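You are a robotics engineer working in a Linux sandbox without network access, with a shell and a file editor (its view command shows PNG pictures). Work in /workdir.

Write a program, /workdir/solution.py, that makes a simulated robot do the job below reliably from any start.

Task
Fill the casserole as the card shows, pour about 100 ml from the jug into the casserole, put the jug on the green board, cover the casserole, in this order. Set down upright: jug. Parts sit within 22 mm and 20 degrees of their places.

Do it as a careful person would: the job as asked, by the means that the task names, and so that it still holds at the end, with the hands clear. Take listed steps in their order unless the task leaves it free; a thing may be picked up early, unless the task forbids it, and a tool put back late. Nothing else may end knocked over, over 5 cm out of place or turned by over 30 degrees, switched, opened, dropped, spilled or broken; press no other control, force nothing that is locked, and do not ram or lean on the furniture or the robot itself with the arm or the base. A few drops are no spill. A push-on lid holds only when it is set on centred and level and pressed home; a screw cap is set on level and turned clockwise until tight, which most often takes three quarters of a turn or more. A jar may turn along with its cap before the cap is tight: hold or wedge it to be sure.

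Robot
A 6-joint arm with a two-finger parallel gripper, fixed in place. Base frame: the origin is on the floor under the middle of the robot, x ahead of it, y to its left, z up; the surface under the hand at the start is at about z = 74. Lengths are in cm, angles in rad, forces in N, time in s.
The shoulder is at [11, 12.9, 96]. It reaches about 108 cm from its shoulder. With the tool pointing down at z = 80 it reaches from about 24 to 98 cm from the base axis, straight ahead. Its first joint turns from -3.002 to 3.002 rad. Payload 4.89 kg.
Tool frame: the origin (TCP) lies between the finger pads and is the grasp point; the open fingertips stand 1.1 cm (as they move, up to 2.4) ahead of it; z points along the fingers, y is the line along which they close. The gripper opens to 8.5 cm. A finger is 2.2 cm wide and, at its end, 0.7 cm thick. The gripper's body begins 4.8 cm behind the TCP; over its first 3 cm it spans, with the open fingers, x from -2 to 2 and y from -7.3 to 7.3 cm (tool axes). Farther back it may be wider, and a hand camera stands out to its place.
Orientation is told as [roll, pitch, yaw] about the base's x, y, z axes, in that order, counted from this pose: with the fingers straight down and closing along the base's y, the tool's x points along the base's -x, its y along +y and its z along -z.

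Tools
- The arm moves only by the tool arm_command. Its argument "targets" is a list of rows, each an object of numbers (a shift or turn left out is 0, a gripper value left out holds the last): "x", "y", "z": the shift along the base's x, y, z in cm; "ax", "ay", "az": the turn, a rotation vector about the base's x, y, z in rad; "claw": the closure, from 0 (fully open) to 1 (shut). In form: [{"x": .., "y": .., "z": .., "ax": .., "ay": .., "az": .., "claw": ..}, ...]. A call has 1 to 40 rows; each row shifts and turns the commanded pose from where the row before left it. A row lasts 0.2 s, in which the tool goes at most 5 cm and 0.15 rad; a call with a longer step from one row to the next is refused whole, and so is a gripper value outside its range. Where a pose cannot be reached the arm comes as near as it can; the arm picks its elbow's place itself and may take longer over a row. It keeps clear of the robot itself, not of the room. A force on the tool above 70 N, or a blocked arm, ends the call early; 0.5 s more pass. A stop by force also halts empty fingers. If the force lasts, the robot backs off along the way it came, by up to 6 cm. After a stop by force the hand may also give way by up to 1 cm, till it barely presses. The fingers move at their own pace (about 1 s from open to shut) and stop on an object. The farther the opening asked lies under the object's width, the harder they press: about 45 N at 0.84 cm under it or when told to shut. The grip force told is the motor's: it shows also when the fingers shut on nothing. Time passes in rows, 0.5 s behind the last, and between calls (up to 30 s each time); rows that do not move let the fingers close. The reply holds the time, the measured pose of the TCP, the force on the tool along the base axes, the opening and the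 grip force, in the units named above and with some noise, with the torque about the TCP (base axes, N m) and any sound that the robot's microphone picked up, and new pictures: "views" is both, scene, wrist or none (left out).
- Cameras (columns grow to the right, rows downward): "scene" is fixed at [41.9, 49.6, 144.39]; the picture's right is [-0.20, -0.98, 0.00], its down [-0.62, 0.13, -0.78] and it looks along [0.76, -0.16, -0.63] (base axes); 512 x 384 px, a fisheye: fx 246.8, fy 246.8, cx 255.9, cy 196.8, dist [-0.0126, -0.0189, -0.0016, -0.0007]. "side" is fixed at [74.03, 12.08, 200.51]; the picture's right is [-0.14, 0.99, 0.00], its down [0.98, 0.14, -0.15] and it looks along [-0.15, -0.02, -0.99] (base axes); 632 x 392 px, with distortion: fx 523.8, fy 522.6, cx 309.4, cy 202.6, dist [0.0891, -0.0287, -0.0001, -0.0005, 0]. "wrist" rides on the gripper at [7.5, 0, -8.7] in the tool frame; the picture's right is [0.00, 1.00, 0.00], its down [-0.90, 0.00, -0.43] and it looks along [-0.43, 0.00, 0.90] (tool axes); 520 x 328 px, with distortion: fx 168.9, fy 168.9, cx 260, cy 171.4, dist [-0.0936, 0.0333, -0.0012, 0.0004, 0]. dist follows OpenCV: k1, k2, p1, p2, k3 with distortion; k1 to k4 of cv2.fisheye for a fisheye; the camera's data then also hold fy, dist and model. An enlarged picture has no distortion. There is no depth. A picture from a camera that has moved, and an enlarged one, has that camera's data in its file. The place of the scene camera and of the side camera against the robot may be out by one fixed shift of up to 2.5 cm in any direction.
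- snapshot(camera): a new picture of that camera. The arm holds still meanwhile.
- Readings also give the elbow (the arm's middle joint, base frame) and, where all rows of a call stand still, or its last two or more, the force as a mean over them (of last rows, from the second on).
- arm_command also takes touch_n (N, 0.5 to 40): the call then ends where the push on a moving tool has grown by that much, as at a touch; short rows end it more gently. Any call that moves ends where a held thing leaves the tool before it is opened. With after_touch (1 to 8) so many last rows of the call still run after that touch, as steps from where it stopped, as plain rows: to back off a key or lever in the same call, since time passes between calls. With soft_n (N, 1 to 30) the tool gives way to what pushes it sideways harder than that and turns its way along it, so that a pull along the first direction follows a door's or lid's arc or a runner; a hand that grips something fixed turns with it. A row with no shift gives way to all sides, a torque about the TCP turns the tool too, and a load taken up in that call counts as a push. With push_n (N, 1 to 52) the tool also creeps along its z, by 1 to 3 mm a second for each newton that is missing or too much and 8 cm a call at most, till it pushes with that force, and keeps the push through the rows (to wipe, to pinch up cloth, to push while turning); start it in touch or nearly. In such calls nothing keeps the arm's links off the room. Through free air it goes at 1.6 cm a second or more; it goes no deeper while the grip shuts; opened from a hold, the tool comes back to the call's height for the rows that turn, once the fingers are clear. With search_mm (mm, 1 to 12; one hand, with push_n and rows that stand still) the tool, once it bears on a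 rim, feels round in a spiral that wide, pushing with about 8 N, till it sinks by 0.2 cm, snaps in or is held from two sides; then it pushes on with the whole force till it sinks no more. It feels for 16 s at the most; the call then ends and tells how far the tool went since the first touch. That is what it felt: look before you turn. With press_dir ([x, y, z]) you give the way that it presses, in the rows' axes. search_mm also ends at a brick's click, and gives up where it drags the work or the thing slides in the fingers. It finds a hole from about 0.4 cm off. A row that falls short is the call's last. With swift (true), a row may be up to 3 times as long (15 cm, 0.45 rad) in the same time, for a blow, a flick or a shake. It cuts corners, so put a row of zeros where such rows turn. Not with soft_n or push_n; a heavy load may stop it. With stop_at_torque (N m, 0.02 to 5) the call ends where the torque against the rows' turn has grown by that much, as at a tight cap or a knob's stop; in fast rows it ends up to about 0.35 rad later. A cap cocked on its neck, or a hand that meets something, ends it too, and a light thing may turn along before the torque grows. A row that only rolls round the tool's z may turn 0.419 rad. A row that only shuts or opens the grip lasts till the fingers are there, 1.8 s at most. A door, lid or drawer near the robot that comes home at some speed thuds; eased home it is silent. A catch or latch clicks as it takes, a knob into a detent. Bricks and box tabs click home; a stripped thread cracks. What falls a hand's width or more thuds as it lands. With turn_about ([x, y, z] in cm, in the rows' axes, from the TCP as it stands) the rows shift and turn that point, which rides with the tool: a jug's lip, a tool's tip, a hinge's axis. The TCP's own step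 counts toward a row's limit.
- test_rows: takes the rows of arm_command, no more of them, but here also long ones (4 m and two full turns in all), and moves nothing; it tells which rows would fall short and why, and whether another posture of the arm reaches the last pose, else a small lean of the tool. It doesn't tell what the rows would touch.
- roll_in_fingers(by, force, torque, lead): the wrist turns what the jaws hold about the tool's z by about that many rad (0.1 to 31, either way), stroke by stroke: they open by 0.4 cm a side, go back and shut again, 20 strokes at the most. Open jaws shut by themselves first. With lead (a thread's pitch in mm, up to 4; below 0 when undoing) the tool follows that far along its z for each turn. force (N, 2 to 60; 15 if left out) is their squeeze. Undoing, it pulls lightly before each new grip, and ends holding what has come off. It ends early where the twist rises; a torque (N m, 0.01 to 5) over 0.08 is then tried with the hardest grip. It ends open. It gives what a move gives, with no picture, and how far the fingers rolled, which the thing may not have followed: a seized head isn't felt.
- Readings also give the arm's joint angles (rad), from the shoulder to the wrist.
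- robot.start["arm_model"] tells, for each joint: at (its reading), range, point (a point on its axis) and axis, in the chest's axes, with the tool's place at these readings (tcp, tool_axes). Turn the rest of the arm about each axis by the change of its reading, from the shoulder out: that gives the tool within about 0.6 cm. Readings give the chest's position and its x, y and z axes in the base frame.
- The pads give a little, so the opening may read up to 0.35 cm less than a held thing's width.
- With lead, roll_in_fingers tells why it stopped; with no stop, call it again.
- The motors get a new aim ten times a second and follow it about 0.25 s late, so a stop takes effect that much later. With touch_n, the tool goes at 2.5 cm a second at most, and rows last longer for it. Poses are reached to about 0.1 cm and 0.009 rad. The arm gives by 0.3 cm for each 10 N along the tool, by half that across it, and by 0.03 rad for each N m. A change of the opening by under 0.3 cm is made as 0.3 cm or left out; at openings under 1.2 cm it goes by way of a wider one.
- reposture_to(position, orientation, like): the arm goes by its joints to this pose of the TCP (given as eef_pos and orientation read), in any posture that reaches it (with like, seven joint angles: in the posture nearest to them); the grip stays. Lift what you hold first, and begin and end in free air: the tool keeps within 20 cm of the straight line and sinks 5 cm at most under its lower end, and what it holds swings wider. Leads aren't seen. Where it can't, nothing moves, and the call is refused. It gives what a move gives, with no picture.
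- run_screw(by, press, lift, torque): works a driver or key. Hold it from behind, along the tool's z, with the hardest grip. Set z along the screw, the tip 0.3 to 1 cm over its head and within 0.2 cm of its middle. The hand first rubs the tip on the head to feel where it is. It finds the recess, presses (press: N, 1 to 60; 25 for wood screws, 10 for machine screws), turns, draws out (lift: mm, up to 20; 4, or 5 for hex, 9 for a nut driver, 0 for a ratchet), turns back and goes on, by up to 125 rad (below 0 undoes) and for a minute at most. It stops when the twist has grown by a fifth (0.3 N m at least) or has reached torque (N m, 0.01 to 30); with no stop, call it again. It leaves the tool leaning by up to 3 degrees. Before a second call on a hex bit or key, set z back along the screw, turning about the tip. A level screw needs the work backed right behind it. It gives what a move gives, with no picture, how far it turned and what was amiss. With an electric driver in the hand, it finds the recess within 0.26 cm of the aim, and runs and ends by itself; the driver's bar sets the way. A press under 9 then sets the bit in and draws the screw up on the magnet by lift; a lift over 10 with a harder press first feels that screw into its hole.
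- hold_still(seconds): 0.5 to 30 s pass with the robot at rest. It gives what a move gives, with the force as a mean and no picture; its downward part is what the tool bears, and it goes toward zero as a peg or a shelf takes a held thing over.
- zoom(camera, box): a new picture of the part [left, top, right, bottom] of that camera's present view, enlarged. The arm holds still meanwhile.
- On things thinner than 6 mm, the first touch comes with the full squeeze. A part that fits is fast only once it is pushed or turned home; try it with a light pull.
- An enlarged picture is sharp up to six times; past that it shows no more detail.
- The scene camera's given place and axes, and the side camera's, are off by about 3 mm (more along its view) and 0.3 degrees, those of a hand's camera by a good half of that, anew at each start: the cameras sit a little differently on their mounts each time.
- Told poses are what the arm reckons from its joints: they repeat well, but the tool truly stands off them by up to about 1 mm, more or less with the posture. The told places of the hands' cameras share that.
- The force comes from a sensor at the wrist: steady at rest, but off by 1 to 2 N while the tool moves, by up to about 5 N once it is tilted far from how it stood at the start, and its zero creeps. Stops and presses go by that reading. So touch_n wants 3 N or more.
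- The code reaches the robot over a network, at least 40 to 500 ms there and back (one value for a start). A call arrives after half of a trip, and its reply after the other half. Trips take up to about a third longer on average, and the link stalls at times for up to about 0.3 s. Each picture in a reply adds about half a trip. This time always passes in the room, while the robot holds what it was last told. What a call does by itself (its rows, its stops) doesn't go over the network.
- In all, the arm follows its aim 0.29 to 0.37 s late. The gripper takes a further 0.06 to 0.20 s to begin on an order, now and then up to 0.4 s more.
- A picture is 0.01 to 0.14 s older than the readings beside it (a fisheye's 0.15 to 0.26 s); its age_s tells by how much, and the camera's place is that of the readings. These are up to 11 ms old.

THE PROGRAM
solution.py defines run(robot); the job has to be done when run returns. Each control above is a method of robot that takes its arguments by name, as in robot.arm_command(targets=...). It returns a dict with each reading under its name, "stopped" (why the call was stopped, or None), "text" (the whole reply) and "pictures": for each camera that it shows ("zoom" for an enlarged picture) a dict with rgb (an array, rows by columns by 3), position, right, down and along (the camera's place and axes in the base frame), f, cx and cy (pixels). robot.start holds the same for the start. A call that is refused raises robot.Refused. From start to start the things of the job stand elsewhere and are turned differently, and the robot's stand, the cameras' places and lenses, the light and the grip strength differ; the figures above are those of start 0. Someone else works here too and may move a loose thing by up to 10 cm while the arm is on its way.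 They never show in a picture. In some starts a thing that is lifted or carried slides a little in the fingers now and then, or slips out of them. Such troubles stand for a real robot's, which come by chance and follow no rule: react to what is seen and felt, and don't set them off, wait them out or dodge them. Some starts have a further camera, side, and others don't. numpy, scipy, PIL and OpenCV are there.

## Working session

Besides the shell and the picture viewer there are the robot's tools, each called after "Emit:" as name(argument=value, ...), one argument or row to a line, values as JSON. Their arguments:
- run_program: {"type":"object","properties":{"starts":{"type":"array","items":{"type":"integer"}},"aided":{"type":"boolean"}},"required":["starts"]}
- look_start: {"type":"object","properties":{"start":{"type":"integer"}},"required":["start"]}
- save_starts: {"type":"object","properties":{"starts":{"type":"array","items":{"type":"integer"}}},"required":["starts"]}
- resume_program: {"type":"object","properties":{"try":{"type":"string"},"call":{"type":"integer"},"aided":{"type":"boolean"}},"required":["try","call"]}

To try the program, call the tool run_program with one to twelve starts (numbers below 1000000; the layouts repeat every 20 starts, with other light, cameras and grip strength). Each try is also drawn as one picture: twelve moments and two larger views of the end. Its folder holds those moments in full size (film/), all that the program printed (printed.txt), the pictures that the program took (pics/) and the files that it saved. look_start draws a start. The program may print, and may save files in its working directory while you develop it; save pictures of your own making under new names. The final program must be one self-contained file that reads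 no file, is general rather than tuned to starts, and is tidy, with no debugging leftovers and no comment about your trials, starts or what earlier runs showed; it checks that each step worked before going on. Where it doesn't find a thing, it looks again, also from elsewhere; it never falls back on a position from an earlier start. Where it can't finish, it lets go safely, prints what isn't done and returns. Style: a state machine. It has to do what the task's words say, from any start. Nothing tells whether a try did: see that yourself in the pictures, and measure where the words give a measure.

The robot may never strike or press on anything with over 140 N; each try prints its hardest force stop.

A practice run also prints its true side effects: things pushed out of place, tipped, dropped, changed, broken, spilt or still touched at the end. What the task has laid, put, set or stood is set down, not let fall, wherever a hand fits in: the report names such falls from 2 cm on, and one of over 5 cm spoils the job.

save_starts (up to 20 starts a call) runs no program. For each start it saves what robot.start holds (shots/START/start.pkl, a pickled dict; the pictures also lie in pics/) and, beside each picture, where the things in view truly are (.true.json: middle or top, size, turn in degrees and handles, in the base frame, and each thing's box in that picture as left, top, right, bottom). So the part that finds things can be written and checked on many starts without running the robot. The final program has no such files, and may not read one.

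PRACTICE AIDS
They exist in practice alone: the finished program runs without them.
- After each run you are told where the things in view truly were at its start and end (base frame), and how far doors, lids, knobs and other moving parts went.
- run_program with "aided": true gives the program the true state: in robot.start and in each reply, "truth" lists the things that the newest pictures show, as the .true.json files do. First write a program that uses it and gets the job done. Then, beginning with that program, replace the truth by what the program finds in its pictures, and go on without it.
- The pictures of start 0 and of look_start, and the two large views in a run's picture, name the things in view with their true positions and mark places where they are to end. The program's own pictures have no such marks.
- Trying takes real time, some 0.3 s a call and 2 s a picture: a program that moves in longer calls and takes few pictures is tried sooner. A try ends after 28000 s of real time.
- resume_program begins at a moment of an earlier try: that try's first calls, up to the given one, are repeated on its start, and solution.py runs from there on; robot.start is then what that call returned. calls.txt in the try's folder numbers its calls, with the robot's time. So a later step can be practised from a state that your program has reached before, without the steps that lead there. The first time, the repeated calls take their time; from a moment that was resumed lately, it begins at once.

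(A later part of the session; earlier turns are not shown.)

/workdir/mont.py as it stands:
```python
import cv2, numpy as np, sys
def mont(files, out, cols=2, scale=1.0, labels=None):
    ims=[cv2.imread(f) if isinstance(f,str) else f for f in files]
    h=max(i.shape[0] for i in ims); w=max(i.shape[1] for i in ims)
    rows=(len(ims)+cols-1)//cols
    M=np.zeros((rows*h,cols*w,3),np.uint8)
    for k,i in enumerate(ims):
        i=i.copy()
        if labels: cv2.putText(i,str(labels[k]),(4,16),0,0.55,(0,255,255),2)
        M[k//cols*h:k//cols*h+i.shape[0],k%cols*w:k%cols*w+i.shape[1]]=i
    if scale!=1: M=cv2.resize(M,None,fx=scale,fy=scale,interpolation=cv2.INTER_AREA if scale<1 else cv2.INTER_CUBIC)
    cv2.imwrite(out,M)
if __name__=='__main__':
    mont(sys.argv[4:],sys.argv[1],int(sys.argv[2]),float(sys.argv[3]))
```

Emit:
run_program(
  starts=[64,65,69,72,73,74,76,77,78,79],
  aided=true,
)

```text
start 64: the program ran to its end; ended at 756 s after 344 calls; force stops 0; side effects: none; picture: runs/032_start64/film.png
truly, at the start (base frame, cm): casserole middle [63.5, -53.6, 78.3], turned -138.0 degrees; seared beef joint middle [13.4, -63.2, 76.7], turned 44.0 degrees; seared beef joint middle [23.3, -54.8, 76.7], turned 38.0 degrees; carrot chunk middle [28.4, -85.6, 76.2], turned 97.0 degrees; carrot chunk middle [33.2, -81.4, 76.2], turned 44.0 degrees; carrot chunk middle [38.1, -77.3, 76.2], turned -176.0 degrees; carrot chunk middle [43.0, -73.2, 76.2], turned 93.0 degrees; carrot chunk middle [24.3, -80.8, 76.2], turned 86.0 degrees; potato half middle [20.2, -76.0, 76.0], turned 132.0 degrees; potato half middle [25.1, -71.8, 76.0], turned -138.0 degrees; potato half middle [29.9, -67.7, 76.0], turned 156.0 degrees; potato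 half middle [34.8, -63.6, 76.0], turned 76.0 degrees; potato half middle [38.9, -68.4, 76.0], turned 147.0 degrees; peeled shallot middle [29.2, -76.6, 76.4], turned 47.0 degrees; peeled shallot middle [34.0, -72.5, 76.4], turned 128.0 degrees; carrot round middle [15.9, -70.9, 75.4], turned 154.0 degrees
truly, at the end (base frame, cm): casserole middle [63.5, -53.6, 78.3], turned -138.0 degrees; seared beef joint middle [66.1, -55.9, 76.4], turned 42.0 degrees; seared beef joint middle [61.3, -51.3, 76.4], turned 43.0 degrees; carrot chunk middle [72.0, -56.2, 75.9], turned 154.0 degrees; carrot chunk middle [72.3, -51.7, 75.9], turned 132.0 degrees; carrot chunk middle [66.3, -45.0, 75.9], turned 143.0 degrees; carrot chunk middle [61.7, -44.9, 75.9], turned 79.0 degrees; carrot chunk middle [70.3, -47.6, 75.9], turned 28.0 degrees; potato half middle [65.6, -62.3, 75.8], turned 99.0 degrees; potato half middle [55.0, -50.9, 75.8], turned -14.0 degrees; potato half middle [56.9, -60.0, 75.8], turned -139.0 degrees; potato half middle [54.7, -55.7, 75.8], turned -177.0 degrees; potato half middle [61.1, -62.2, 75.8], turned 73.0 degrees; peeled shallot middle [69.5, -60.1, 76.2], turned 73.0 degrees; peeled shallot middle [57.5, -47.0, 76.2], turned 148.0 degrees; carrot round middle [64.0, -57.4, 78.9], turned -177.0 degrees
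360 again: the fingers closed on no potato half
Done: filled, 99 ml poured, the jug on the board, the lid on.

start 65: the program ran to its end; ended at 748 s after 304 calls; force stops 0; side effects: none; picture: runs/032_start65/film.png
truly, at the start (base frame, cm): casserole middle [67.1, 8.9, 78.3], turned -93.0 degrees; seared beef joint middle [90.8, -41.6, 76.7], turned -162.0 degrees; seared beef joint middle [78.2, -45.0, 76.7], turned -167.0 degrees; carrot chunk middle [86.9, -15.0, 76.2], turned -108.0 degrees; carrot chunk middle [80.7, -16.7, 76.2], turned -161.0 degrees; carrot chunk middle [74.5, -18.4, 76.2], turned -22.0 degrees; carrot chunk middle [68.3, -20.0, 76.2], turned -112.0 degrees; carrot chunk middle [88.5, -21.1, 76.2], turned -120.0 degrees; potato half middle [90.1, -27.2, 76.0], turned -74.0 degrees; potato half middle [84.0, -28.9, 76.0], turned 17.0 degrees; potato half middle [77.8, -30.5, 76.0], turned -49.0 degrees; potato half middle [71.6, -32.2, 76.0], turned -129.0 degrees; potato half middle [70.0, -26.1, 76.0], turned -58.0 degrees; peeled shallot middle [82.3, -22.8, 76.4], turned -158.0 degrees; peeled shallot middle [76.1, -24.4, 76.4], turned -78.0 degrees; carrot round middle [91.9, -33.7, 75.4], turned -52.0 degrees
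truly, at the end (base frame, cm): casserole middle [67.1, 8.9, 78.3], turned -93.0 degrees; seared beef joint middle [63.8, 9.0, 76.4], turned -93.0 degrees; seared beef joint middle [70.4, 8.9, 76.4], turned -92.0 degrees; carrot chunk middle [71.8, 16.3, 75.9], turned -70.0 degrees; carrot chunk middle [67.5, 17.6, 75.9], turned -62.0 degrees; carrot chunk middle [63.0, 17.0, 75.9], turned -70.0 degrees; carrot chunk middle [59.5, 13.9, 75.9], turned -128.0 degrees; carrot chunk middle [74.9, 13.0, 75.9], turned -78.0 degrees; potato half middle [74.5, 4.2, 75.8], turned -30.0 degrees; potato half middle [71.3, 1.2, 75.8], turned -55.0 degrees; potato half middle [67.0, 0.2, 75.8], turned -93.0 degrees; potato half middle [62.4, 1.2, 75.8], turned -125.0 degrees; potato half middle [59.1, 4.8, 75.8], turned 24.0 degrees; peeled shallot middle [75.8, 8.5, 76.2], turned -144.0 degrees; peeled shallot middle [58.1, 9.3, 76.2], turned -61.0 degrees; carrot round middle [70.1, 6.6, 78.9], turned -38.0 degrees
Done: filled, 100 ml poured, the jug on the board, the lid on.

start 69: the program ran to its end; ended at 719 s after 354 calls; force stops 0; side effects: none; picture: runs/032_start69/film.png
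truly, at the start (base frame, cm): casserole middle [61.6, -42.9, 78.3], turned -138.0 degrees; seared beef joint middle [33.2, -48.3, 76.7], turned -44.0 degrees; seared beef joint middle [42.1, -57.8, 76.7], turned -49.0 degrees; carrot chunk middle [11.5, -64.1, 76.2], turned 10.0 degrees; carrot chunk middle [15.9, -68.8, 76.2], turned -44.0 degrees; carrot chunk middle [20.2, -73.5, 76.2], turned 96.0 degrees; carrot chunk middle [24.6, -78.2, 76.2], turned 6.0 degrees; carrot chunk middle [16.2, -59.9, 76.2], turned -2.0 degrees; potato half middle [20.8, -55.6, 76.0], turned 44.0 degrees; potato half middle [25.1, -60.3, 76.0], turned 134.0 degrees; potato half middle [29.5, -65.0, 76.0], turned 69.0 degrees; potato half middle [33.8, -69.7, 76.0], turned -11.0 degrees; potato half middle [29.2, -73.9, 76.0], turned 59.0 degrees; peeled shallot middle [20.5, -64.6, 76.4], turned -41.0 degrees; peeled shallot middle [24.9, -69.2, 76.4], turned 40.0 degrees; carrot round middle [25.7, -51.0, 75.4], turned 66.0 degrees
truly, at the end (base frame, cm): casserole middle [61.6, -42.9, 78.3], turned -138.0 degrees; seared beef joint middle [59.3, -40.6, 76.4], turned 41.0 degrees; seared beef joint middle [63.7, -45.5, 76.4], turned 42.0 degrees; carrot chunk middle [64.3, -34.5, 75.9], turned -12.0 degrees; carrot chunk middle [68.2, -37.0, 75.9], turned -99.0 degrees; carrot chunk middle [70.2, -41.2, 75.9], turned -173.0 degrees; carrot chunk middle [70.1, -45.6, 75.9], turned 65.0 degrees; carrot chunk middle [59.7, -34.2, 75.9], turned 0.0 degrees; potato half middle [53.0, -40.4, 75.8], turned -17.0 degrees; potato half middle [52.8, -45.2, 75.8], turned -173.0 degrees; potato half middle [55.1, -49.2, 75.8], turned 41.0 degrees; potato half middle [59.0, -51.5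, 75.8], turned -105.0 degrees; potato half middle [63.5, -51.8, 75.8], turned 102.0 degrees; peeled shallot middle [55.5, -36.4, 76.2], turned -11.0 degrees; peeled shallot middle [67.5, -49.4, 76.2], turned 67.0 degrees; carrot round middle [61.0, -39.0, 78.9], turned 88.0 degrees
252 again: the fingers closed on no potato half
396 again: the arm did not get there (stopped in row 5: the held thing left the tool; the commanded pose is now the measured one)
507 again: the arm did not get there (stopped in row 4: the held thing left the tool; the commanded pose is now the measured one)
Done: filled, 100 ml poured, the jug on the board, the lid on.

start 72: the program ran to its end; ended at 700 s after 303 calls; force stops 0; side effects: none; picture: runs/032_start72/film.png
truly, at the start (base frame, cm): casserole middle [70.5, -42.7, 78.3], turned -138.0 degrees; seared beef joint middle [47.8, -53.7, 76.7], turned -47.0 degrees; seared beef joint middle [56.2, -63.6, 76.7], turned -52.0 degrees; carrot chunk middle [25.5, -68.6, 76.2], turned 7.0 degrees; carrot chunk middle [29.6, -73.5, 76.2], turned -46.0 degrees; carrot chunk middle [33.7, -78.4, 76.2], turned 94.0 degrees; carrot chunk middle [37.9, -83.3, 76.2], turned 3.0 degrees; carrot chunk middle [30.3, -64.5, 76.2], turned -4.0 degrees; potato half middle [35.1, -60.5, 76.0], turned 42.0 degrees; potato half middle [39.2, -65.3, 76.0], turned 132.0 degrees; potato half middle [43.4, -70.2, 76.0], turned 66.0 degrees; potato half middle [47.5, -75.1, 76.0], turned -14.0 degrees; potato half middle [42.7, -79.2, 76.0], turned 57.0 degrees; peeled shallot middle [34.4, -69.4, 76.4], turned -43.0 degrees; peeled shallot middle [38.5, -74.3, 76.4], turned 38.0 degrees; carrot round middle [40.2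, -56.1, 75.4], turned 64.0 degrees
truly, at the end (base frame, cm): casserole middle [70.5, -42.7, 78.3], turned -138.0 degrees; seared beef joint middle [68.2, -40.2, 76.4], turned 41.0 degrees; seared beef joint middle [72.6, -45.3, 76.4], turned 42.0 degrees; carrot chunk middle [73.1, -34.3, 75.9], turned -27.0 degrees; carrot chunk middle [76.9, -36.8, 75.9], turned -112.0 degrees; carrot chunk middle [79.0, -40.9, 75.9], turned 177.0 degrees; carrot chunk middle [79.0, -45.4, 75.9], turned 55.0 degrees; carrot chunk middle [68.5, -34.0, 75.9], turned -13.0 degrees; potato half middle [61.8, -40.0, 75.8], turned 164.0 degrees; potato half middle [61.7, -44.8, 75.8], turned -168.0 degrees; potato half middle [63.9, -49.0, 75.8], turned 38.0 degrees; potato half middle [67.9, -51.3, 75.8], turned -104.0 degrees; potato half middle [72.4, -51.5, 75.8], turned 111.0 degrees; peeled shallot middle [64.3, -36.1, 76.2], turned -23.0 degrees; peeled shallot middle [76.3, -49.3, 76.2], turned 57.0 degrees; carrot round middle [70.0, -38.9, 78.9], turned 69.0 degrees
Done: filled, 100 ml poured, the jug on the board, the lid on.

start 73: the program ran to its end; ended at 682 s after 322 calls; force stops 0; side effects: none; picture: runs/032_start73/film.png
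truly, at the start (base frame, cm): casserole middle [69.2, 18.7, 78.3], turned -89.0 degrees; seared beef joint middle [65.3, -16.1, 76.7], turned -104.0 degrees; seared beef joint middle [61.5, -28.5, 76.7], turned -109.0 degrees; carrot chunk middle [40.7, -5.2, 76.2], turned -50.0 degrees; carrot chunk middle [38.9, -11.3, 76.2], turned -104.0 degrees; carrot chunk middle [37.0, -17.5, 76.2], turned 36.0 degrees; carrot chunk middle [35.1, -23.6, 76.2], turned -54.0 degrees; carrot chunk middle [46.8, -7.1, 76.2], turned -62.0 degrees; potato half middle [52.8, -8.9, 76.0], turned -16.0 degrees; potato half middle [50.9, -15.1, 76.0], turned 74.0 degrees; potato half middle [49.0, -21.2, 76.0], turned 9.0 degrees; potato half middle [47.1, -27.3, 76.0], turned -71.0 degrees; potato half middle [41.1, -25.4, 76.0], turned -1.0 degrees; peeled shallot middle [44.9, -13.2, 76.4], turned -101.0 degrees; peeled shallot middle [43.0, -19.3, 76.4], turned -20.0 degrees; carrot round middle [59.2, -10.9, 75.4], turned 6.0 degrees
truly, at the end (base frame, cm): casserole middle [69.2, 18.7, 78.3], turned -89.0 degrees; seared beef joint middle [66.0, 18.3, 76.4], turned -90.0 degrees; seared beef joint middle [72.6, 18.8, 76.4], turned -90.0 degrees; carrot chunk middle [76.9, 23.2, 75.9], turned -11.0 degrees; carrot chunk middle [73.6, 26.3, 75.9], turned -24.0 degrees; carrot chunk middle [64.7, 26.3, 75.9], turned 6.0 degrees; carrot chunk middle [69.1, 27.6, 75.9], turned -104.0 degrees; carrot chunk middle [61.4, 23.0, 75.9], turned -81.0 degrees; potato half middle [69.6, 9.8, 75.8], turned -86.0 degrees; potato half middle [61.6, 14.0, 75.8], turned 29.0 degrees; potato half middle [73.9, 11.1, 75.8], turned -57.0 degrees; potato half middle [76.9, 14.3, 75.8],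 turned -28.0 degrees; potato half middle [65.1, 10.8, 75.8], turned 69.0 degrees; peeled shallot middle [60.2, 18.5, 76.2], turned -70.0 degrees; peeled shallot middle [78.0, 18.7, 76.2], turned 9.0 degrees; carrot round middle [66.0, 20.8, 78.9], turned 13.0 degrees
433 again: the fingers closed on no shallot
Done: filled, 100 ml poured, the jug on the board, the lid on.

start 74: the program ran to its end; ended at 730 s after 341 calls; force stops 0; side effects: none; picture: runs/032_start74/film.png
truly, at the start (base frame, cm): casserole middle [68.7, 12.0, 78.3], turned -92.0 degrees; seared beef joint middle [73.1, -45.7, 76.7], turned 139.0 degrees; seared beef joint middle [63.7, -36.7, 76.7], turned 134.0 degrees; carrot chunk middle [93.8, -28.6, 76.2], turned -167.0 degrees; carrot chunk middle [89.2, -24.1, 76.2], turned 140.0 degrees; carrot chunk middle [84.5, -19.7, 76.2], turned -81.0 degrees; carrot chunk middle [79.9, -15.3, 76.2], turned -171.0 degrees; carrot chunk middle [89.4, -33.1, 76.2], turned -178.0 degrees; potato half middle [85.1, -37.7, 76.0], turned -133.0 degrees; potato half middle [80.4, -33.2, 76.0], turned -42.0 degrees; potato half middle [75.8, -28.8, 76.0], turned -108.0 degrees; potato half middle [71.2, -24.4, 76.0], turned 172.0 degrees; potato half middle [75.6, -19.8, 76.0], turned -117.0 degrees; peeled shallot middle [84.8, -28.7, 76.4], turned 143.0 degrees; peeled shallot middle [80.2, -24.3, 76.4], turned -137.0 degrees; carrot round middle [80.4, -42.5, 75.4], turned -110.0 degrees
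truly, at the end (base frame, cm): casserole middle [68.7, 12.0, 78.3], turned -92.0 degrees; seared beef joint middle [72.2, 12.1, 76.4], turned 87.0 degrees; seared beef joint middle [65.6, 12.1, 76.4], turned 89.0 degrees; carrot chunk middle [61.5, 16.6, 75.9], turned 0.0 degrees; carrot chunk middle [73.5, 19.4, 75.9], turned -146.0 degrees; carrot chunk middle [69.2, 20.8, 75.9], turned 22.0 degrees; carrot chunk middle [64.6, 20.0, 75.9], turned 139.0 degrees; carrot chunk middle [76.6, 16.1, 75.9], turned -127.0 degrees; potato half middle [76.3, 7.3, 75.8], turned 148.0 degrees; potato half middle [73.2, 4.2, 75.8], turned -60.0 degrees; potato half middle [68.7, 3.1, 75.8], turned -91.0 degrees; potato half middle [60.9, 7.7, 75.8], turned -155.0 degrees; potato half middle [64.1, 4.1, 75.8], turned -123.0 degrees; peeled shallot middle [77.6, 11.6, 76.2], turned 161.0 degrees; peeled shallot middle [59.9, 12.2, 76.2], turned -120.0 degrees; carrot round middle [71.8, 9.7, 78.9], turned -88.0 degrees
346 again: the fingers closed on no potato half
Done: filled, 99 ml poured, the jug on the board, the lid on.

start 76: the program ran to its end; ended at 344 s after 181 calls; force stops 0; side effects: none; picture: runs/032_start76/film.png
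truly, at the start (base frame, cm): casserole middle [69.3, 27.5, 78.3], turned -89.0 degrees; seared beef joint middle [55.7, -2.9, 76.7], turned -34.0 degrees; seared beef joint middle [66.1, -10.8, 76.7], turned -39.0 degrees; carrot chunk middle [37.1, -22.4, 76.2], turned 20.0 degrees; carrot chunk middle [42.2, -26.2, 76.2], turned -34.0 degrees; carrot chunk middle [47.3, -30.1, 76.2], turned 106.0 degrees; carrot chunk middle [52.4, -33.9, 76.2], turned 16.0 degrees; carrot chunk middle [40.9, -17.3, 76.2], turned 8.0 degrees; potato half middle [44.7, -12.3, 76.0], turned 54.0 degrees; potato half middle [49.8, -16.2, 76.0], turned 144.0 degrees; potato half middle [54.9, -20.0, 76.0], turned 79.0 degrees; potato half middle [60.0, -23.9, 76.0], turned -1.0 degrees; potato half middle [56.2, -28.9, 76.0], turned 70.0 degrees; peeled shallot middle [46.0, -21.2, 76.4], turned -31.0 degrees; peeled shallot middle [51.1, -25.1, 76.4], turned 50.0 degrees; carrot round middle [48.7, -7.0, 75.4], turned 76.0 degrees
truly, at the end (base frame, cm): casserole middle [69.3, 27.5, 78.3], turned -89.0 degrees; seared beef joint middle [66.2, 27.6, 76.4], turned -89.0 degrees; seared beef joint middle [72.8, 27.8, 76.4], turned -89.0 degrees; carrot chunk middle [64.8, 35.2, 75.9], turned -4.0 degrees; carrot chunk middle [73.7, 35.1, 75.9], turned 63.0 degrees; carrot chunk middle [45.3, -42.1, 75.4], turned 115.0 degrees; carrot chunk middle [77.0, 32.0, 75.9], turned 50.0 degrees; carrot chunk middle [69.2, 36.2, 75.9], turned 125.0 degrees; potato half middle [44.7, -12.3, 76.0], turned 54.0 degrees; potato half middle [49.8, -16.2, 76.0], turned 144.0 degrees; potato half middle [54.9, -20.0, 76.0], turned 79.0 degrees; potato half middle [60.0, -23.9, 76.0], turned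 -1.0 degrees; potato half middle [56.2, -28.9, 76.0], turned 70.0 degrees; peeled shallot middle [46.0, -21.2, 76.4], turned -31.0 degrees; peeled shallot middle [51.1, -25.1, 76.4], turned 50.0 degrees; carrot round middle [48.7, -7.0, 75.4], turned 76.0 degrees
133 again: the arm did not get there (stopped in row 5: the held thing left the tool; the commanded pose is now the measured one)
Stopped: could not find the carrot chunk for place 7. Not done: filling the casserole, pouring the wine, putting the jug on the board, covering the casserole.

start 77: the program ran to its end; ended at 668 s after 305 calls; force stops 0; side effects: none; picture: runs/032_start77/film.png
truly, at the start (base frame, cm): casserole middle [70.1, -42.1, 78.3], turned -138.0 degrees; seared beef joint middle [28.9, -50.5, 76.7], turned -12.0 degrees; seared beef joint middle [41.5, -53.8, 76.7], turned -17.0 degrees; carrot chunk middle [19.1, -75.5, 76.2], turned 42.0 degrees; carrot chunk middle [25.2, -77.1, 76.2], turned -11.0 degrees; carrot chunk middle [31.4, -78.8, 76.2], turned 128.0 degrees; carrot chunk middle [37.6, -80.4, 76.2], turned 38.0 degrees; carrot chunk middle [20.7, -69.4, 76.2], turned 31.0 degrees; potato half middle [22.3, -63.3, 76.0], turned 76.0 degrees; potato half middle [28.5, -65.0, 76.0], turned 167.0 degrees; potato half middle [34.7, -66.6, 76.0], turned 101.0 degrees; potato half middle [40.9, -68.3, 76.0], turned 21.0 degrees; potato half middle [39.2, -74.3, 76.0], turned 92.0 degrees; peeled shallot middle [26.9, -71.1, 76.4], turned -8.0 degrees; peeled shallot middle [33.0, -72.7, 76.4], turned 72.0 degrees; carrot round middle [24.0, -56.8, 75.4], turned 98.0 degrees
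truly, at the end (base frame, cm): casserole middle [70.1, -42.1, 78.3], turned -138.0 degrees; seared beef joint middle [67.9, -39.7, 76.4], turned 41.0 degrees; seared beef joint middle [72.2, -44.7, 76.4], turned 42.0 degrees; carrot chunk middle [73.0, -33.6, 75.9], turned 13.0 degrees; carrot chunk middle [77.0, -36.1, 75.9], turned -74.0 degrees; carrot chunk middle [78.7, -40.5, 75.9], turned -148.0 degrees; carrot chunk middle [78.6, -44.9, 75.9], turned 88.0 degrees; carrot chunk middle [68.4, -33.3, 75.9], turned 30.0 degrees; potato half middle [61.5, -39.3, 75.8], turned 160.0 degrees; potato half middle [61.3, -44.1, 75.8], turned -170.0 degrees; potato half middle [63.6, -48.2, 75.8], turned 43.0 degrees; potato half middle [67.4, -50.7, 75.8], turned 65.0 degrees; potato half middle [71.9, -50.9, 75.8], turned 101.0 degrees; peeled shallot middle [64.1, -35.4, 76.2], turned 17.0 degrees; peeled shallot middle [75.9, -48.7, 76.2], turned 93.0 degrees; carrot round middle [69.8, -38.2, 78.9], turned 116.0 degrees
Done: filled, 100 ml poured, the jug on the board, the lid on.

start 78: the program ran to its end; ended at 817 s after 318 calls; force stops 0; side effects: none; picture: runs/032_start78/film.png
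truly, at the start (base frame, cm): casserole middle [60.8, -44.2, 78.3], turned -133.0 degrees; seared beef joint middle [13.4, -68.8, 76.7], turned 72.0 degrees; seared beef joint middle [18.1, -56.7, 76.7], turned 67.0 degrees; carrot chunk middle [37.2, -81.4, 76.2], turned 126.0 degrees; carrot chunk middle [39.5, -75.4, 76.2], turned 72.0 degrees; carrot chunk middle [41.8, -69.4, 76.2], turned -148.0 degrees; carrot chunk middle [44.1, -63.5, 76.2], turned 122.0 degrees; carrot chunk middle [31.3, -79.1, 76.2], turned 114.0 degrees; potato half middle [25.4, -76.8, 76.0], turned 160.0 degrees; potato half middle [27.7, -70.8, 76.0], turned -110.0 degrees; potato half middle [30.1, -64.9, 76.0], turned -175.0 degrees; potato half middle [32.4, -58.9, 76.0], turned 105.0 degrees; potato half middle [38.2, -61.2, 76.0], turned 175.0 degrees; peeled shallot middle [33.6, -73.1, 76.4], turned 75.0 degrees; peeled shallot middle [35.9, -67.2, 76.4], turned 156.0 degrees; carrot round middle [19.2, -74.4, 75.4], turned -178.0 degrees
truly, at the end (base frame, cm): casserole middle [60.8, -44.2, 78.3], turned -133.0 degrees; seared beef joint middle [63.5, -46.3, 76.4], turned 47.0 degrees; seared beef joint middle [58.4, -42.0, 76.4], turned 47.0 degrees; carrot chunk middle [69.4, -46.2, 75.9], turned -179.0 degrees; carrot chunk middle [67.0, -37.7, 75.9], turned 5.0 degrees; carrot chunk middle [62.9, -35.5, 75.9], turned 172.0 degrees; carrot chunk middle [58.2, -35.6, 75.9], turned 107.0 degrees; carrot chunk middle [69.2, -41.7, 75.9], turned -156.0 degrees; potato half middle [59.1, -52.9, 75.8], turned 75.0 degrees; potato half middle [63.4, -52.7, 75.8], turned -72.0 degrees; potato half middle [52.1, -46.9, 75.8], turned -166.0 degrees; potato half middle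 [52.0, -42.2, 75.8], turned 166.0 degrees; potato half middle [54.7, -51.0, 75.8], turned -135.0 degrees; peeled shallot middle [67.2, -50.2, 76.2], turned 101.0 degrees; peeled shallot middle [54.2, -38.1, 76.2], turned -180.0 degrees; carrot round middle [61.6, -47.9, 78.9], turned -177.0 degrees
300 again: the fingers met something over the potato half
Done: filled, 102 ml poured, the jug on the board, the lid on.

start 79: the program ran to its end; ended at 655 s after 303 calls; force stops 0; side effects: none; picture: runs/032_start79/film.png
truly, at the start (base frame, cm): casserole middle [67.8, 13.4, 78.3], turned -90.0 degrees; seared beef joint middle [47.6, -29.0, 76.7], turned 59.0 degrees; seared beef joint middle [54.9, -18.3, 76.7], turned 53.0 degrees; carrot chunk middle [67.8, -46.7, 76.2], turned 113.0 degrees; carrot chunk middle [71.4, -41.4, 76.2], turned 59.0 degrees; carrot chunk middle [75.1, -36.1, 76.2], turned -161.0 degrees; carrot chunk middle [78.7, -30.9, 76.2], turned 108.0 degrees; carrot chunk middle [62.6, -43.1, 76.2], turned 101.0 degrees; potato half middle [57.4, -39.6, 76.0], turned 147.0 degrees; potato half middle [61.1, -34.3, 76.0], turned -123.0 degrees; potato half middle [64.7, -29.0, 76.0], turned 171.0 degrees; potato half middle [68.3, -23.7, 76.0], turned 92.0 degrees; potato half middle [73.5, -27.3, 76.0], turned 162.0 degrees; peeled shallot middle [66.2, -37.9, 76.4], turned 62.0 degrees; peeled shallot middle [69.9, -32.6, 76.4], turned 143.0 degrees; carrot round middle [51.9, -35.8, 75.4], turned 169.0 degrees
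truly, at the end (base frame, cm): casserole middle [67.8, 13.4, 78.3], turned -90.0 degrees; seared beef joint middle [64.5, 13.4, 76.4], turned 90.0 degrees; seared beef joint middle [71.1, 13.2, 76.4], turned 90.0 degrees; carrot chunk middle [75.4, 17.8, 75.9], turned 179.0 degrees; carrot chunk middle [72.3, 20.9, 75.9], turned 151.0 degrees; carrot chunk middle [63.3, 21.2, 75.9], turned 167.0 degrees; carrot chunk middle [67.8, 22.3, 75.9], turned 41.0 degrees; carrot chunk middle [59.9, 17.9, 75.9], turned 108.0 degrees; potato half middle [72.4, 5.8, 75.8], turned 119.0 degrees; potato half middle [59.9, 8.8, 75.8], turned -152.0 degrees; potato half middle [67.9, 4.6, 75.8], turned 87.0 degrees; potato half middle [63.5, 5.6, 75.8], turned 58.0 degrees; potato half middle [75.5, 8.9, 75.8], turned 150.0 degrees; peeled shallot middle [58.7, 13.3, 76.2], turned 100.0 degrees; peeled shallot middle [76.5, 13.3, 76.2], turned 170.0 degrees; carrot round middle [70.8, 11.2, 78.9], turned 172.0 degrees
Done: filled, 102 ml poured, the jug on the board, the lid on.
```

```bash
cd /workdir && ls && python dev/an.py 032 2>&1 | tail -120
```

```text
__pycache__
dev
mk.sh
mont.py
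pics
runs
shots
solution.py
src
src_v1
start0
v
== 032_start64 end t  755.6 
    359.7 ! the fingers closed on no potato half | take_piece  [ 24.94 -71.87  77.23] y-140 p0 r-0 w1.43/1.47 0.2N [ 0.3 -0.4  
   worst piece: off 0.4 cm, turn 9, tilt 0
== 032_start65 end t  746.9 
   worst piece: off 0.4 cm, turn 8, tilt 0
== 032_start69 end t  719.2 
    251.8 ! the fingers closed on no potato half | take_piece  [ 29.17 -73.95  77.21] y-120 p-0 r0 w1.53/1.47 0.0N [-0.5 -0.2  
    396.4 ! the arm did not get there (stopped in row 5: the held thin | take_piece  [ 20.78 -55.58  87.95] y-135 p0 r0 w2.79/2.75 0.0N [-0.6 -0.3 -0
    507.3 ! the arm did not get there (stopped in row 4: the held thin | take_piece  [ 38.62 -65.04  86.86] y-63 p-0 r0 w3.24/3.24 0.0N [-0.2  0.5 -0
   worst piece: off 0.5 cm, turn 5, tilt 0
== 032_start72 end t  699.0 
   worst piece: off 0.3 cm, turn 9, tilt 0
== 032_start73 end t  681.9 
    432.6 ! the fingers closed on no shallot | take_piece  [ 44.94 -13.28  77.78] y-19 p-0 r0 w1.40/1.35 0.0N [ 0.3 -0.2 -0
   worst piece: off 0.4 cm, turn 8, tilt 0
== 032_start74 end t  729.3 
    346.5 ! the fingers closed on no potato half | take_piece  [ 71.38 -24.35  77.47] y-6 p0 r0 w1.43/1.47 0.0N [0.4 0.2 0. ] 
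   worst piece: off 0.4 cm, turn 3, tilt 0
== 032_start76 end t  343.5 
    133.1 ! the arm did not get there (stopped in row 5: the held thin | take_piece  [ 47.51 -30.13  88.06] y-36 p0 r0 w2.48/2.52 0.1N [ 0.1 -0.3  0.
    340.2 GIVEUP could not find the carrot chunk for place 7 | search_piece  [ 58.61  48.97 115.21] y43 p0 r0 w8.53/8.53 0.0N [ 0.3 -0.6  1. 
   worst piece: off 75.7 cm, turn 88, tilt 0
== 032_start77 end t  667.6 
   worst piece: off 0.3 cm, turn 7, tilt 0
== 032_start78 end t  815.5 
    299.9 ! the fingers met something over the potato half | take_piece  [ 25.5  -76.79  79.18] y-18 p-0 r0 w5.08/5.04 0.4N [ 0.8 -0.3  0
   worst piece: off 0.3 cm, turn 3, tilt 0
== 032_start79 end t  654.7 
   worst piece: off 0.2 cm, turn 3, tilt 0
```

```bash
cd /workdir && wc -l src/*.py && cat src/a_head.py && cat dev/lib.py
```

```text
  210 src/a_head.py
  506 src/b_vision.py
  236 src/c_motion.py
  199 src/d_plan.py
  678 src/e_job.py
 1829 total
"""Fill the casserole as the card shows, pour in 100 ml, put the jug on the board and put the lid on.

A state machine that works from the hand's camera, the wrist force and the grip width.
Lengths are in cm, angles in rad, volumes in ml.
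"""
import copy
import itertools
from collections import Counter, namedtuple
from operator import itemgetter

import cv2
import numpy as np
from scipy.ndimage import gaussian_filter1d
from scipy.optimize import least_squares
from scipy.spatial.transform import Rotation

# ---------------------------------------------------------------- the things and the recipe

TABLE_GUESS = 74.0
BOARD_SIZE, BOARD_TOP = (31.5, 25.0), 0.8
POT_FLOOR, POT_HEIGHT, POT_INNER, POT_OUTER, POT_HANDLE = 0.53, 8.5, 12.45, 13.0, 17.2
CARD_WIDTH, CARD_HEIGHT, CARD_LEAN = 42.0, 29.7, np.radians(30)
WALL_BEHIND_CARD, SURVEYED = 15.5, 72.0
LID_OUTER, LID_INNER, LID_RING, LID_SKIRT = 13.1, 12.0, 1.05, 0.6
KNOB_RADIUS, KNOB_UNDER, KNOB_TOP = 2.0, 4.5, 5.7
JUG_OUTER, JUG_BORE, JUG_FLOOR, JUG_HEIGHT, JUG_SPOUT, JUG_HANDLE = 2.75, 2.43, 0.5, 9.0, 3.5, 5.35
POUR_ML, MOST_TILT = 100.0, np.radians(92)
JUG_GRIP = 5.6
RELEASE, IN_PLACE = 0.6, 1.6

# A colour against the table's grey: hue and its spread (degrees), least chroma, range of chroma times brightness.
Colour = namedtuple('Colour', 'hue spread chroma vivid', defaults=((-1, 9),))
GREEN, WARM = Colour(-139, 17, .24), Colour(-58, 40, .13)
ORANGE = Colour(-39, 17, .52, (.22, 9))

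# half: half length and width; profile: (height, scale) of its sections; square: their superellipse power;
# tips: the fingertips' height over its foot when it is taken; squeeze: how far under its width the grip is set.
Kind = namedtuple('Kind', 'name half profile square colour tips squeeze oriented')
BEEF = Kind('beef joint', (5.0, 2.5), ((0, .9), (.9, 1), (2.8, 1), (3.8, .86)),
            3.6, Colour(-27, 21, .15, (.02, .4)), 1.2, .6, True)
CHUNK = Kind('carrot chunk', (1.46, 1.46), ((0, .99), (1.4, 1), (2.65, .94), (2.8, .85)),
             2, ORANGE, .5, .4, False)
POTATO = Kind('potato half', (1.92, 1.62), ((0, .96), (.7, 1), (1.3, .94), (1.85, .78), (2.25, .52), (2.5, .2)),
              2.25, Colour(-79, 9, .42, (.1, 9)), .25, .49, True)
SHALLOT = Kind('shallot', (1.53, 1.53), ((0, .62), (.3, .84), (.8, .98), (1.4, 1), (2, .87), (2.5, .7), (3.2, .2)),
               2, Colour(26, 25, .28, (.02, 9)), .5, .43, False)
ROUND = Kind('carrot round', (1.83, 1.83), ((0, .99), (.6, 1), (1.2, .98)),
             2, ORANGE, .25, .42, False)
HERB = Kind('herb bundle', (3.2, .85), ((0, .9), (.9, 1)),
            3, Colour(-99, 13, .25, (.02, 9)), .25, .35, True)
KINDS = (BEEF, CHUNK, POTATO, SHALLOT, ROUND, HERB)
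TUMBLERS = (CHUNK, POTATO, SHALLOT, ROUND)

# A place in the casserole as the card's plan has it: x to the right handle, y towards the card.
Place = namedtuple('Place', 'kind x y rise yaw')


def ring(kind, degrees):
    angle = np.radians(degrees)
    return Place(kind, 8.9 * np.cos(angle), 8.9 * np.sin(angle), 0.0, angle)


RECIPE = ([Place(BEEF, 0.0, y, 0.0, 0.0) for y in (3.3, -3.3)]
          + [ring(CHUNK, degrees) for degrees in (120, 150, 180, 210, 240)]
          + [ring(POTATO, degrees) for degrees in (60, 30, 0, -30, -60)]
          + [ring(SHALLOT, degrees) for degrees in (90, 270)]
          + [Place(ROUND, 2.2, 3.15, 3.8, 0.0), Place(ROUND, -2.3, -3.15, 3.8, np.radians(40)),
             Place(HERB, 1.9, -3.15, 3.8, np.radians(40))])

# A thing as it was seen: where it stands, the height of its foot, its turn and how well it was seen (0 to 1).
Spot = namedtuple('Spot', 'xy z yaw quality')
# A piece that has tipped over has its top tilted towards its yaw; the tilt is None until it has been examined.
Piece = namedtuple('Piece', 'kind xy z yaw quality tilt', defaults=(0.0,))
# The TCP's place and the hand's heading; with the fingers down, pitch tips them forward and roll to the left.
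Pose = namedtuple('Pose', 'xyz yaw pitch roll', defaults=(0.0, 0.0))


class Unfinished(Exception):
    """A step cannot be completed."""


class Disturbed(Exception):
    """A step did not go as planned; the job takes stock and tries again."""


# ---------------------------------------------------------------- geometry

UP = np.array([0.0, 0.0, 1.0])
FINGERS_DOWN = np.diag([-1.0, 1.0, -1.0])


def turn(vector):
    return Rotation.from_rotvec(vector).as_matrix()


def heading(angle):
    return np.array([np.cos(angle), np.sin(angle), 0.0])


def bearing(vector):
    return float(np.arctan2(vector[1], vector[0]))


def wrap(angle, period=2 * np.pi):
    return (angle + period / 2) % period - period / 2


def at(xy, z):
    return np.array([xy[0], xy[1], z], float)


def distance(a, b):
    return float(np.hypot(a[0] - b[0], a[1] - b[1]))


def tool_axes(pose):
    return Rotation.from_euler('ZXY', [pose.yaw, pose.roll, -pose.pitch]).as_matrix() @ FINGERS_DOWN


def shifted(pose, shift):
    return pose._replace(xyz=pose.xyz + shift)


def between(first, last, part):
    return Pose(*[a + (b - a) * part for a, b in zip(first, last)])


def circle(xy, z, radius, count=48):
    angle = np.linspace(0, 2 * np.pi, count, endpoint=False)
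    return np.c_[xy[0] + radius * np.cos(angle), xy[1] + radius * np.sin(angle), np.full(count, z)]


def name_of(place):
    return f'the {place.kind.name} for place {RECIPE.index(place) + 1}'


def height(kind):
    return kind.profile[-1][0]


def alike(*kinds):
    """The kinds that have the colour of one of these."""
    return [other for other in KINDS if any(other.colour == kind.colour for kind in kinds)]


def piece_points(kind, xy, z, yaw, size=1.0):
    """Points on the surface of a piece that stands upright."""
    unit = circle((0, 0), 0, 1, 32)[:, :2]
    section = np.sign(unit) * np.abs(unit) ** (2 / kind.square) * kind.half
    points = np.vstack([np.c_[section * scale, np.full(len(section), rise)] for rise, scale in kind.profile])
    return size * points @ turn(yaw * UP).T + at(xy, z)


def block_gap(points, xy, low, high, half, yaw=0.0, corner=None):
    """How far points lie outside an upright block with rounded corners; below zero within it."""
    corner = half[1] if corner is None else corner
    flat = np.abs((points[..., :2] - xy) @ turn(yaw * UP)[:2, :2]) - np.array(half) + corner
    aside = np.linalg.norm(np.maximum(flat, 0), axis=-1) + np.minimum(flat.max(-1), 0) - corner
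    return corner_gap(aside, np.maximum(low - points[..., 2], points[..., 2] - high))


def corner_gap(aside, above):
    return np.hypot(np.maximum(aside, 0), np.maximum(above, 0)) + np.minimum(np.maximum(aside, above), 0)


def piece_gap(piece, points):
    kind = piece.kind
    return block_gap(points, piece.xy, piece.z, piece.z + height(kind), kind.half, piece.yaw, min(kind.half[1], 1.9))


def card_corners(xy, z, yaw):
    """The card's corners, from the middle of its lower edge and the direction in which it is read."""
    across = heading(yaw + np.pi / 2) * CARD_WIDTH / 2
    rise = CARD_HEIGHT * (heading(yaw) * np.sin(CARD_LEAN) + UP * np.cos(CARD_LEAN))
    return at(xy, z) + np.array([across, -across, rise - across, rise + across])


def fingertip(width):
    """How far the fingertips stand ahead of the TCP; they swing forward as they close."""
    return 1.1 + 0.925 * (np.sqrt(5.715 ** 2 - (width / 2 - 0.49) ** 2) - 4.304)


def finger_balls(width):
    """One finger as balls (x, y, z, radius) in the tool frame."""
    half, tip = width / 2, fingertip(width)
    pad = [(x, half + .35, tip - back, .35) for x in (-.75, 0, .75) for back in (.35, 1.2, 2.2, 3.3)]
    links = [(0, half + .7, tip - 1.9, .55), (0, half + .9, tip - 3.4, .7), (0, 4.6 + .15 * width, -8.2, 1.1)]
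    for x in (-.7, .7):
        links += [(x, half + .9, tip - 4.6, .8), (x, half + 2.3, tip - 5.2, .8), (x, half + 2.5, tip - 7, .8)]
    return np.array(pad + links)


def hand_balls(width):
    """The whole hand with its camera and the wrist as balls in the tool frame."""
    finger = finger_balls(width)
    body = [(0, 0, -9.8, 3.8), (0, 0, -13, 4), (0, 0, -18, 4.6), (0, 0, -24, 5.5), (7.8, 0, -9.6, 2.5)]
    return np.vstack([finger, finger * [1, -1, 1, 1], body])


def jug_holds(tilt):
    """How much stays in the jug at a tilt."""
    across = np.linspace(-1, 1, 201)
    depths = np.maximum(JUG_HEIGHT - JUG_FLOOR - (across + 1) * JUG_BORE * np.tan(min(tilt, 1.57)), 0)
    return np.pi * JUG_BORE ** 2 * np.average(depths, weights=np.sqrt(1 - across ** 2))


def tilt_for(ml):
    """The tilt at which so much stays in the jug."""
    tilts = np.linspace(np.pi / 2, 0, 181)
    return MOST_TILT if ml < 1 else float(np.interp(ml, [jug_holds(tilt) for tilt in tilts], tilts))
import sys,pickle,json,glob,time; sys.path[:0]=['/workdir']
from mont import mont
exec(''.join(open(f).read() for f in sorted(glob.glob('/workdir/src/*.py'))))
np.set_printoptions(precision=2,suppress=True,linewidth=200)
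def load(f):
    c=json.load(open(f[:-4]+'.json')); c['rgb']=cv2.imread(f)[...,::-1].copy()
    for k in ('position','right','down','along'): c[k]=np.array(c[k])
    return c
AX=np.array([[0,1,0],[-.9026,0,-.4304],[-.4304,0,.9026]]).T
def mkview(p,grey,w=8.5):
    R=np.array([p['right'],p['down'],p['along']]).T@AX.T
    return View(p,grey,p['position']-R@[7.5,0,-8.8],R,w)
def tablegrey(p,xy):
    v=mkview(p,[1,1,1]); pl=Plan(v,xy,74,24,0.5); m=pl.seen&(pl.apart(xy)>19)&(pl.apart((0,0))<np.hypot(*xy))
    return np.median(pl.draw(p['rgb'])[m],0)+4.
def over(v,bodies,im=None,s=1):
    if im is None:
        im=v.camera['rgb'][...,::-1].copy(); im[v.free==0]//=2; im[v.free==0,0]=120
    for b in bodies:
        h=cv2.convexHull(np.round(pixels(v.camera,b)*16).astype(np.int32)); cv2.polylines(im,[h],True,(0,0,255),1,cv2.LINE_AA,4)
    return im
KN={'seared beef joint':BEEF,'carrot chunk':CHUNK,'potato half':POTATO,'peeled shallot':SHALLOT,'carrot round':ROUND}
def views(run):
    d=pickle.load(open(f'/workdir/runs/{run}/data.pkl','rb'))
    return d,[View(e['pic'],e['grey'],e['xyz'],e['axes'],e['width']) for e in d['log']]
def sheet(run,idx,out='v/a.png',cols=3,scale=1):
    d=pickle.load(open(f'/workdir/runs/{run}/data.pkl','rb'))['log']
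    mont([cv2.resize(d[i]['pic']['rgb'][...,::-1],None,fx=(f:=min(520/d[i]['pic']['rgb'].shape[1],400/d[i]['pic']['rgb'].shape[0])),fy=f) for i in idx],out,cols,scale,labels=['%d %s'%(i,d[i]['by']) for i in idx])
    return d
class FakeRobot:
    def __init__(s,n): s.start=pickle.load(open(f'/workdir/shots/{n%20}/start.pkl','rb'))
def mkroom(run):
    d=pickle.load(open(f'/workdir/runs/{run}/data.pkl','rb')); r=Room(); r.table=d['table']
    for k,v in d['room'].items(): setattr(r,k,Spot(*v) if v else None)
    return Arm(FakeRobot(int(run.split('start')[-1]))),r
```

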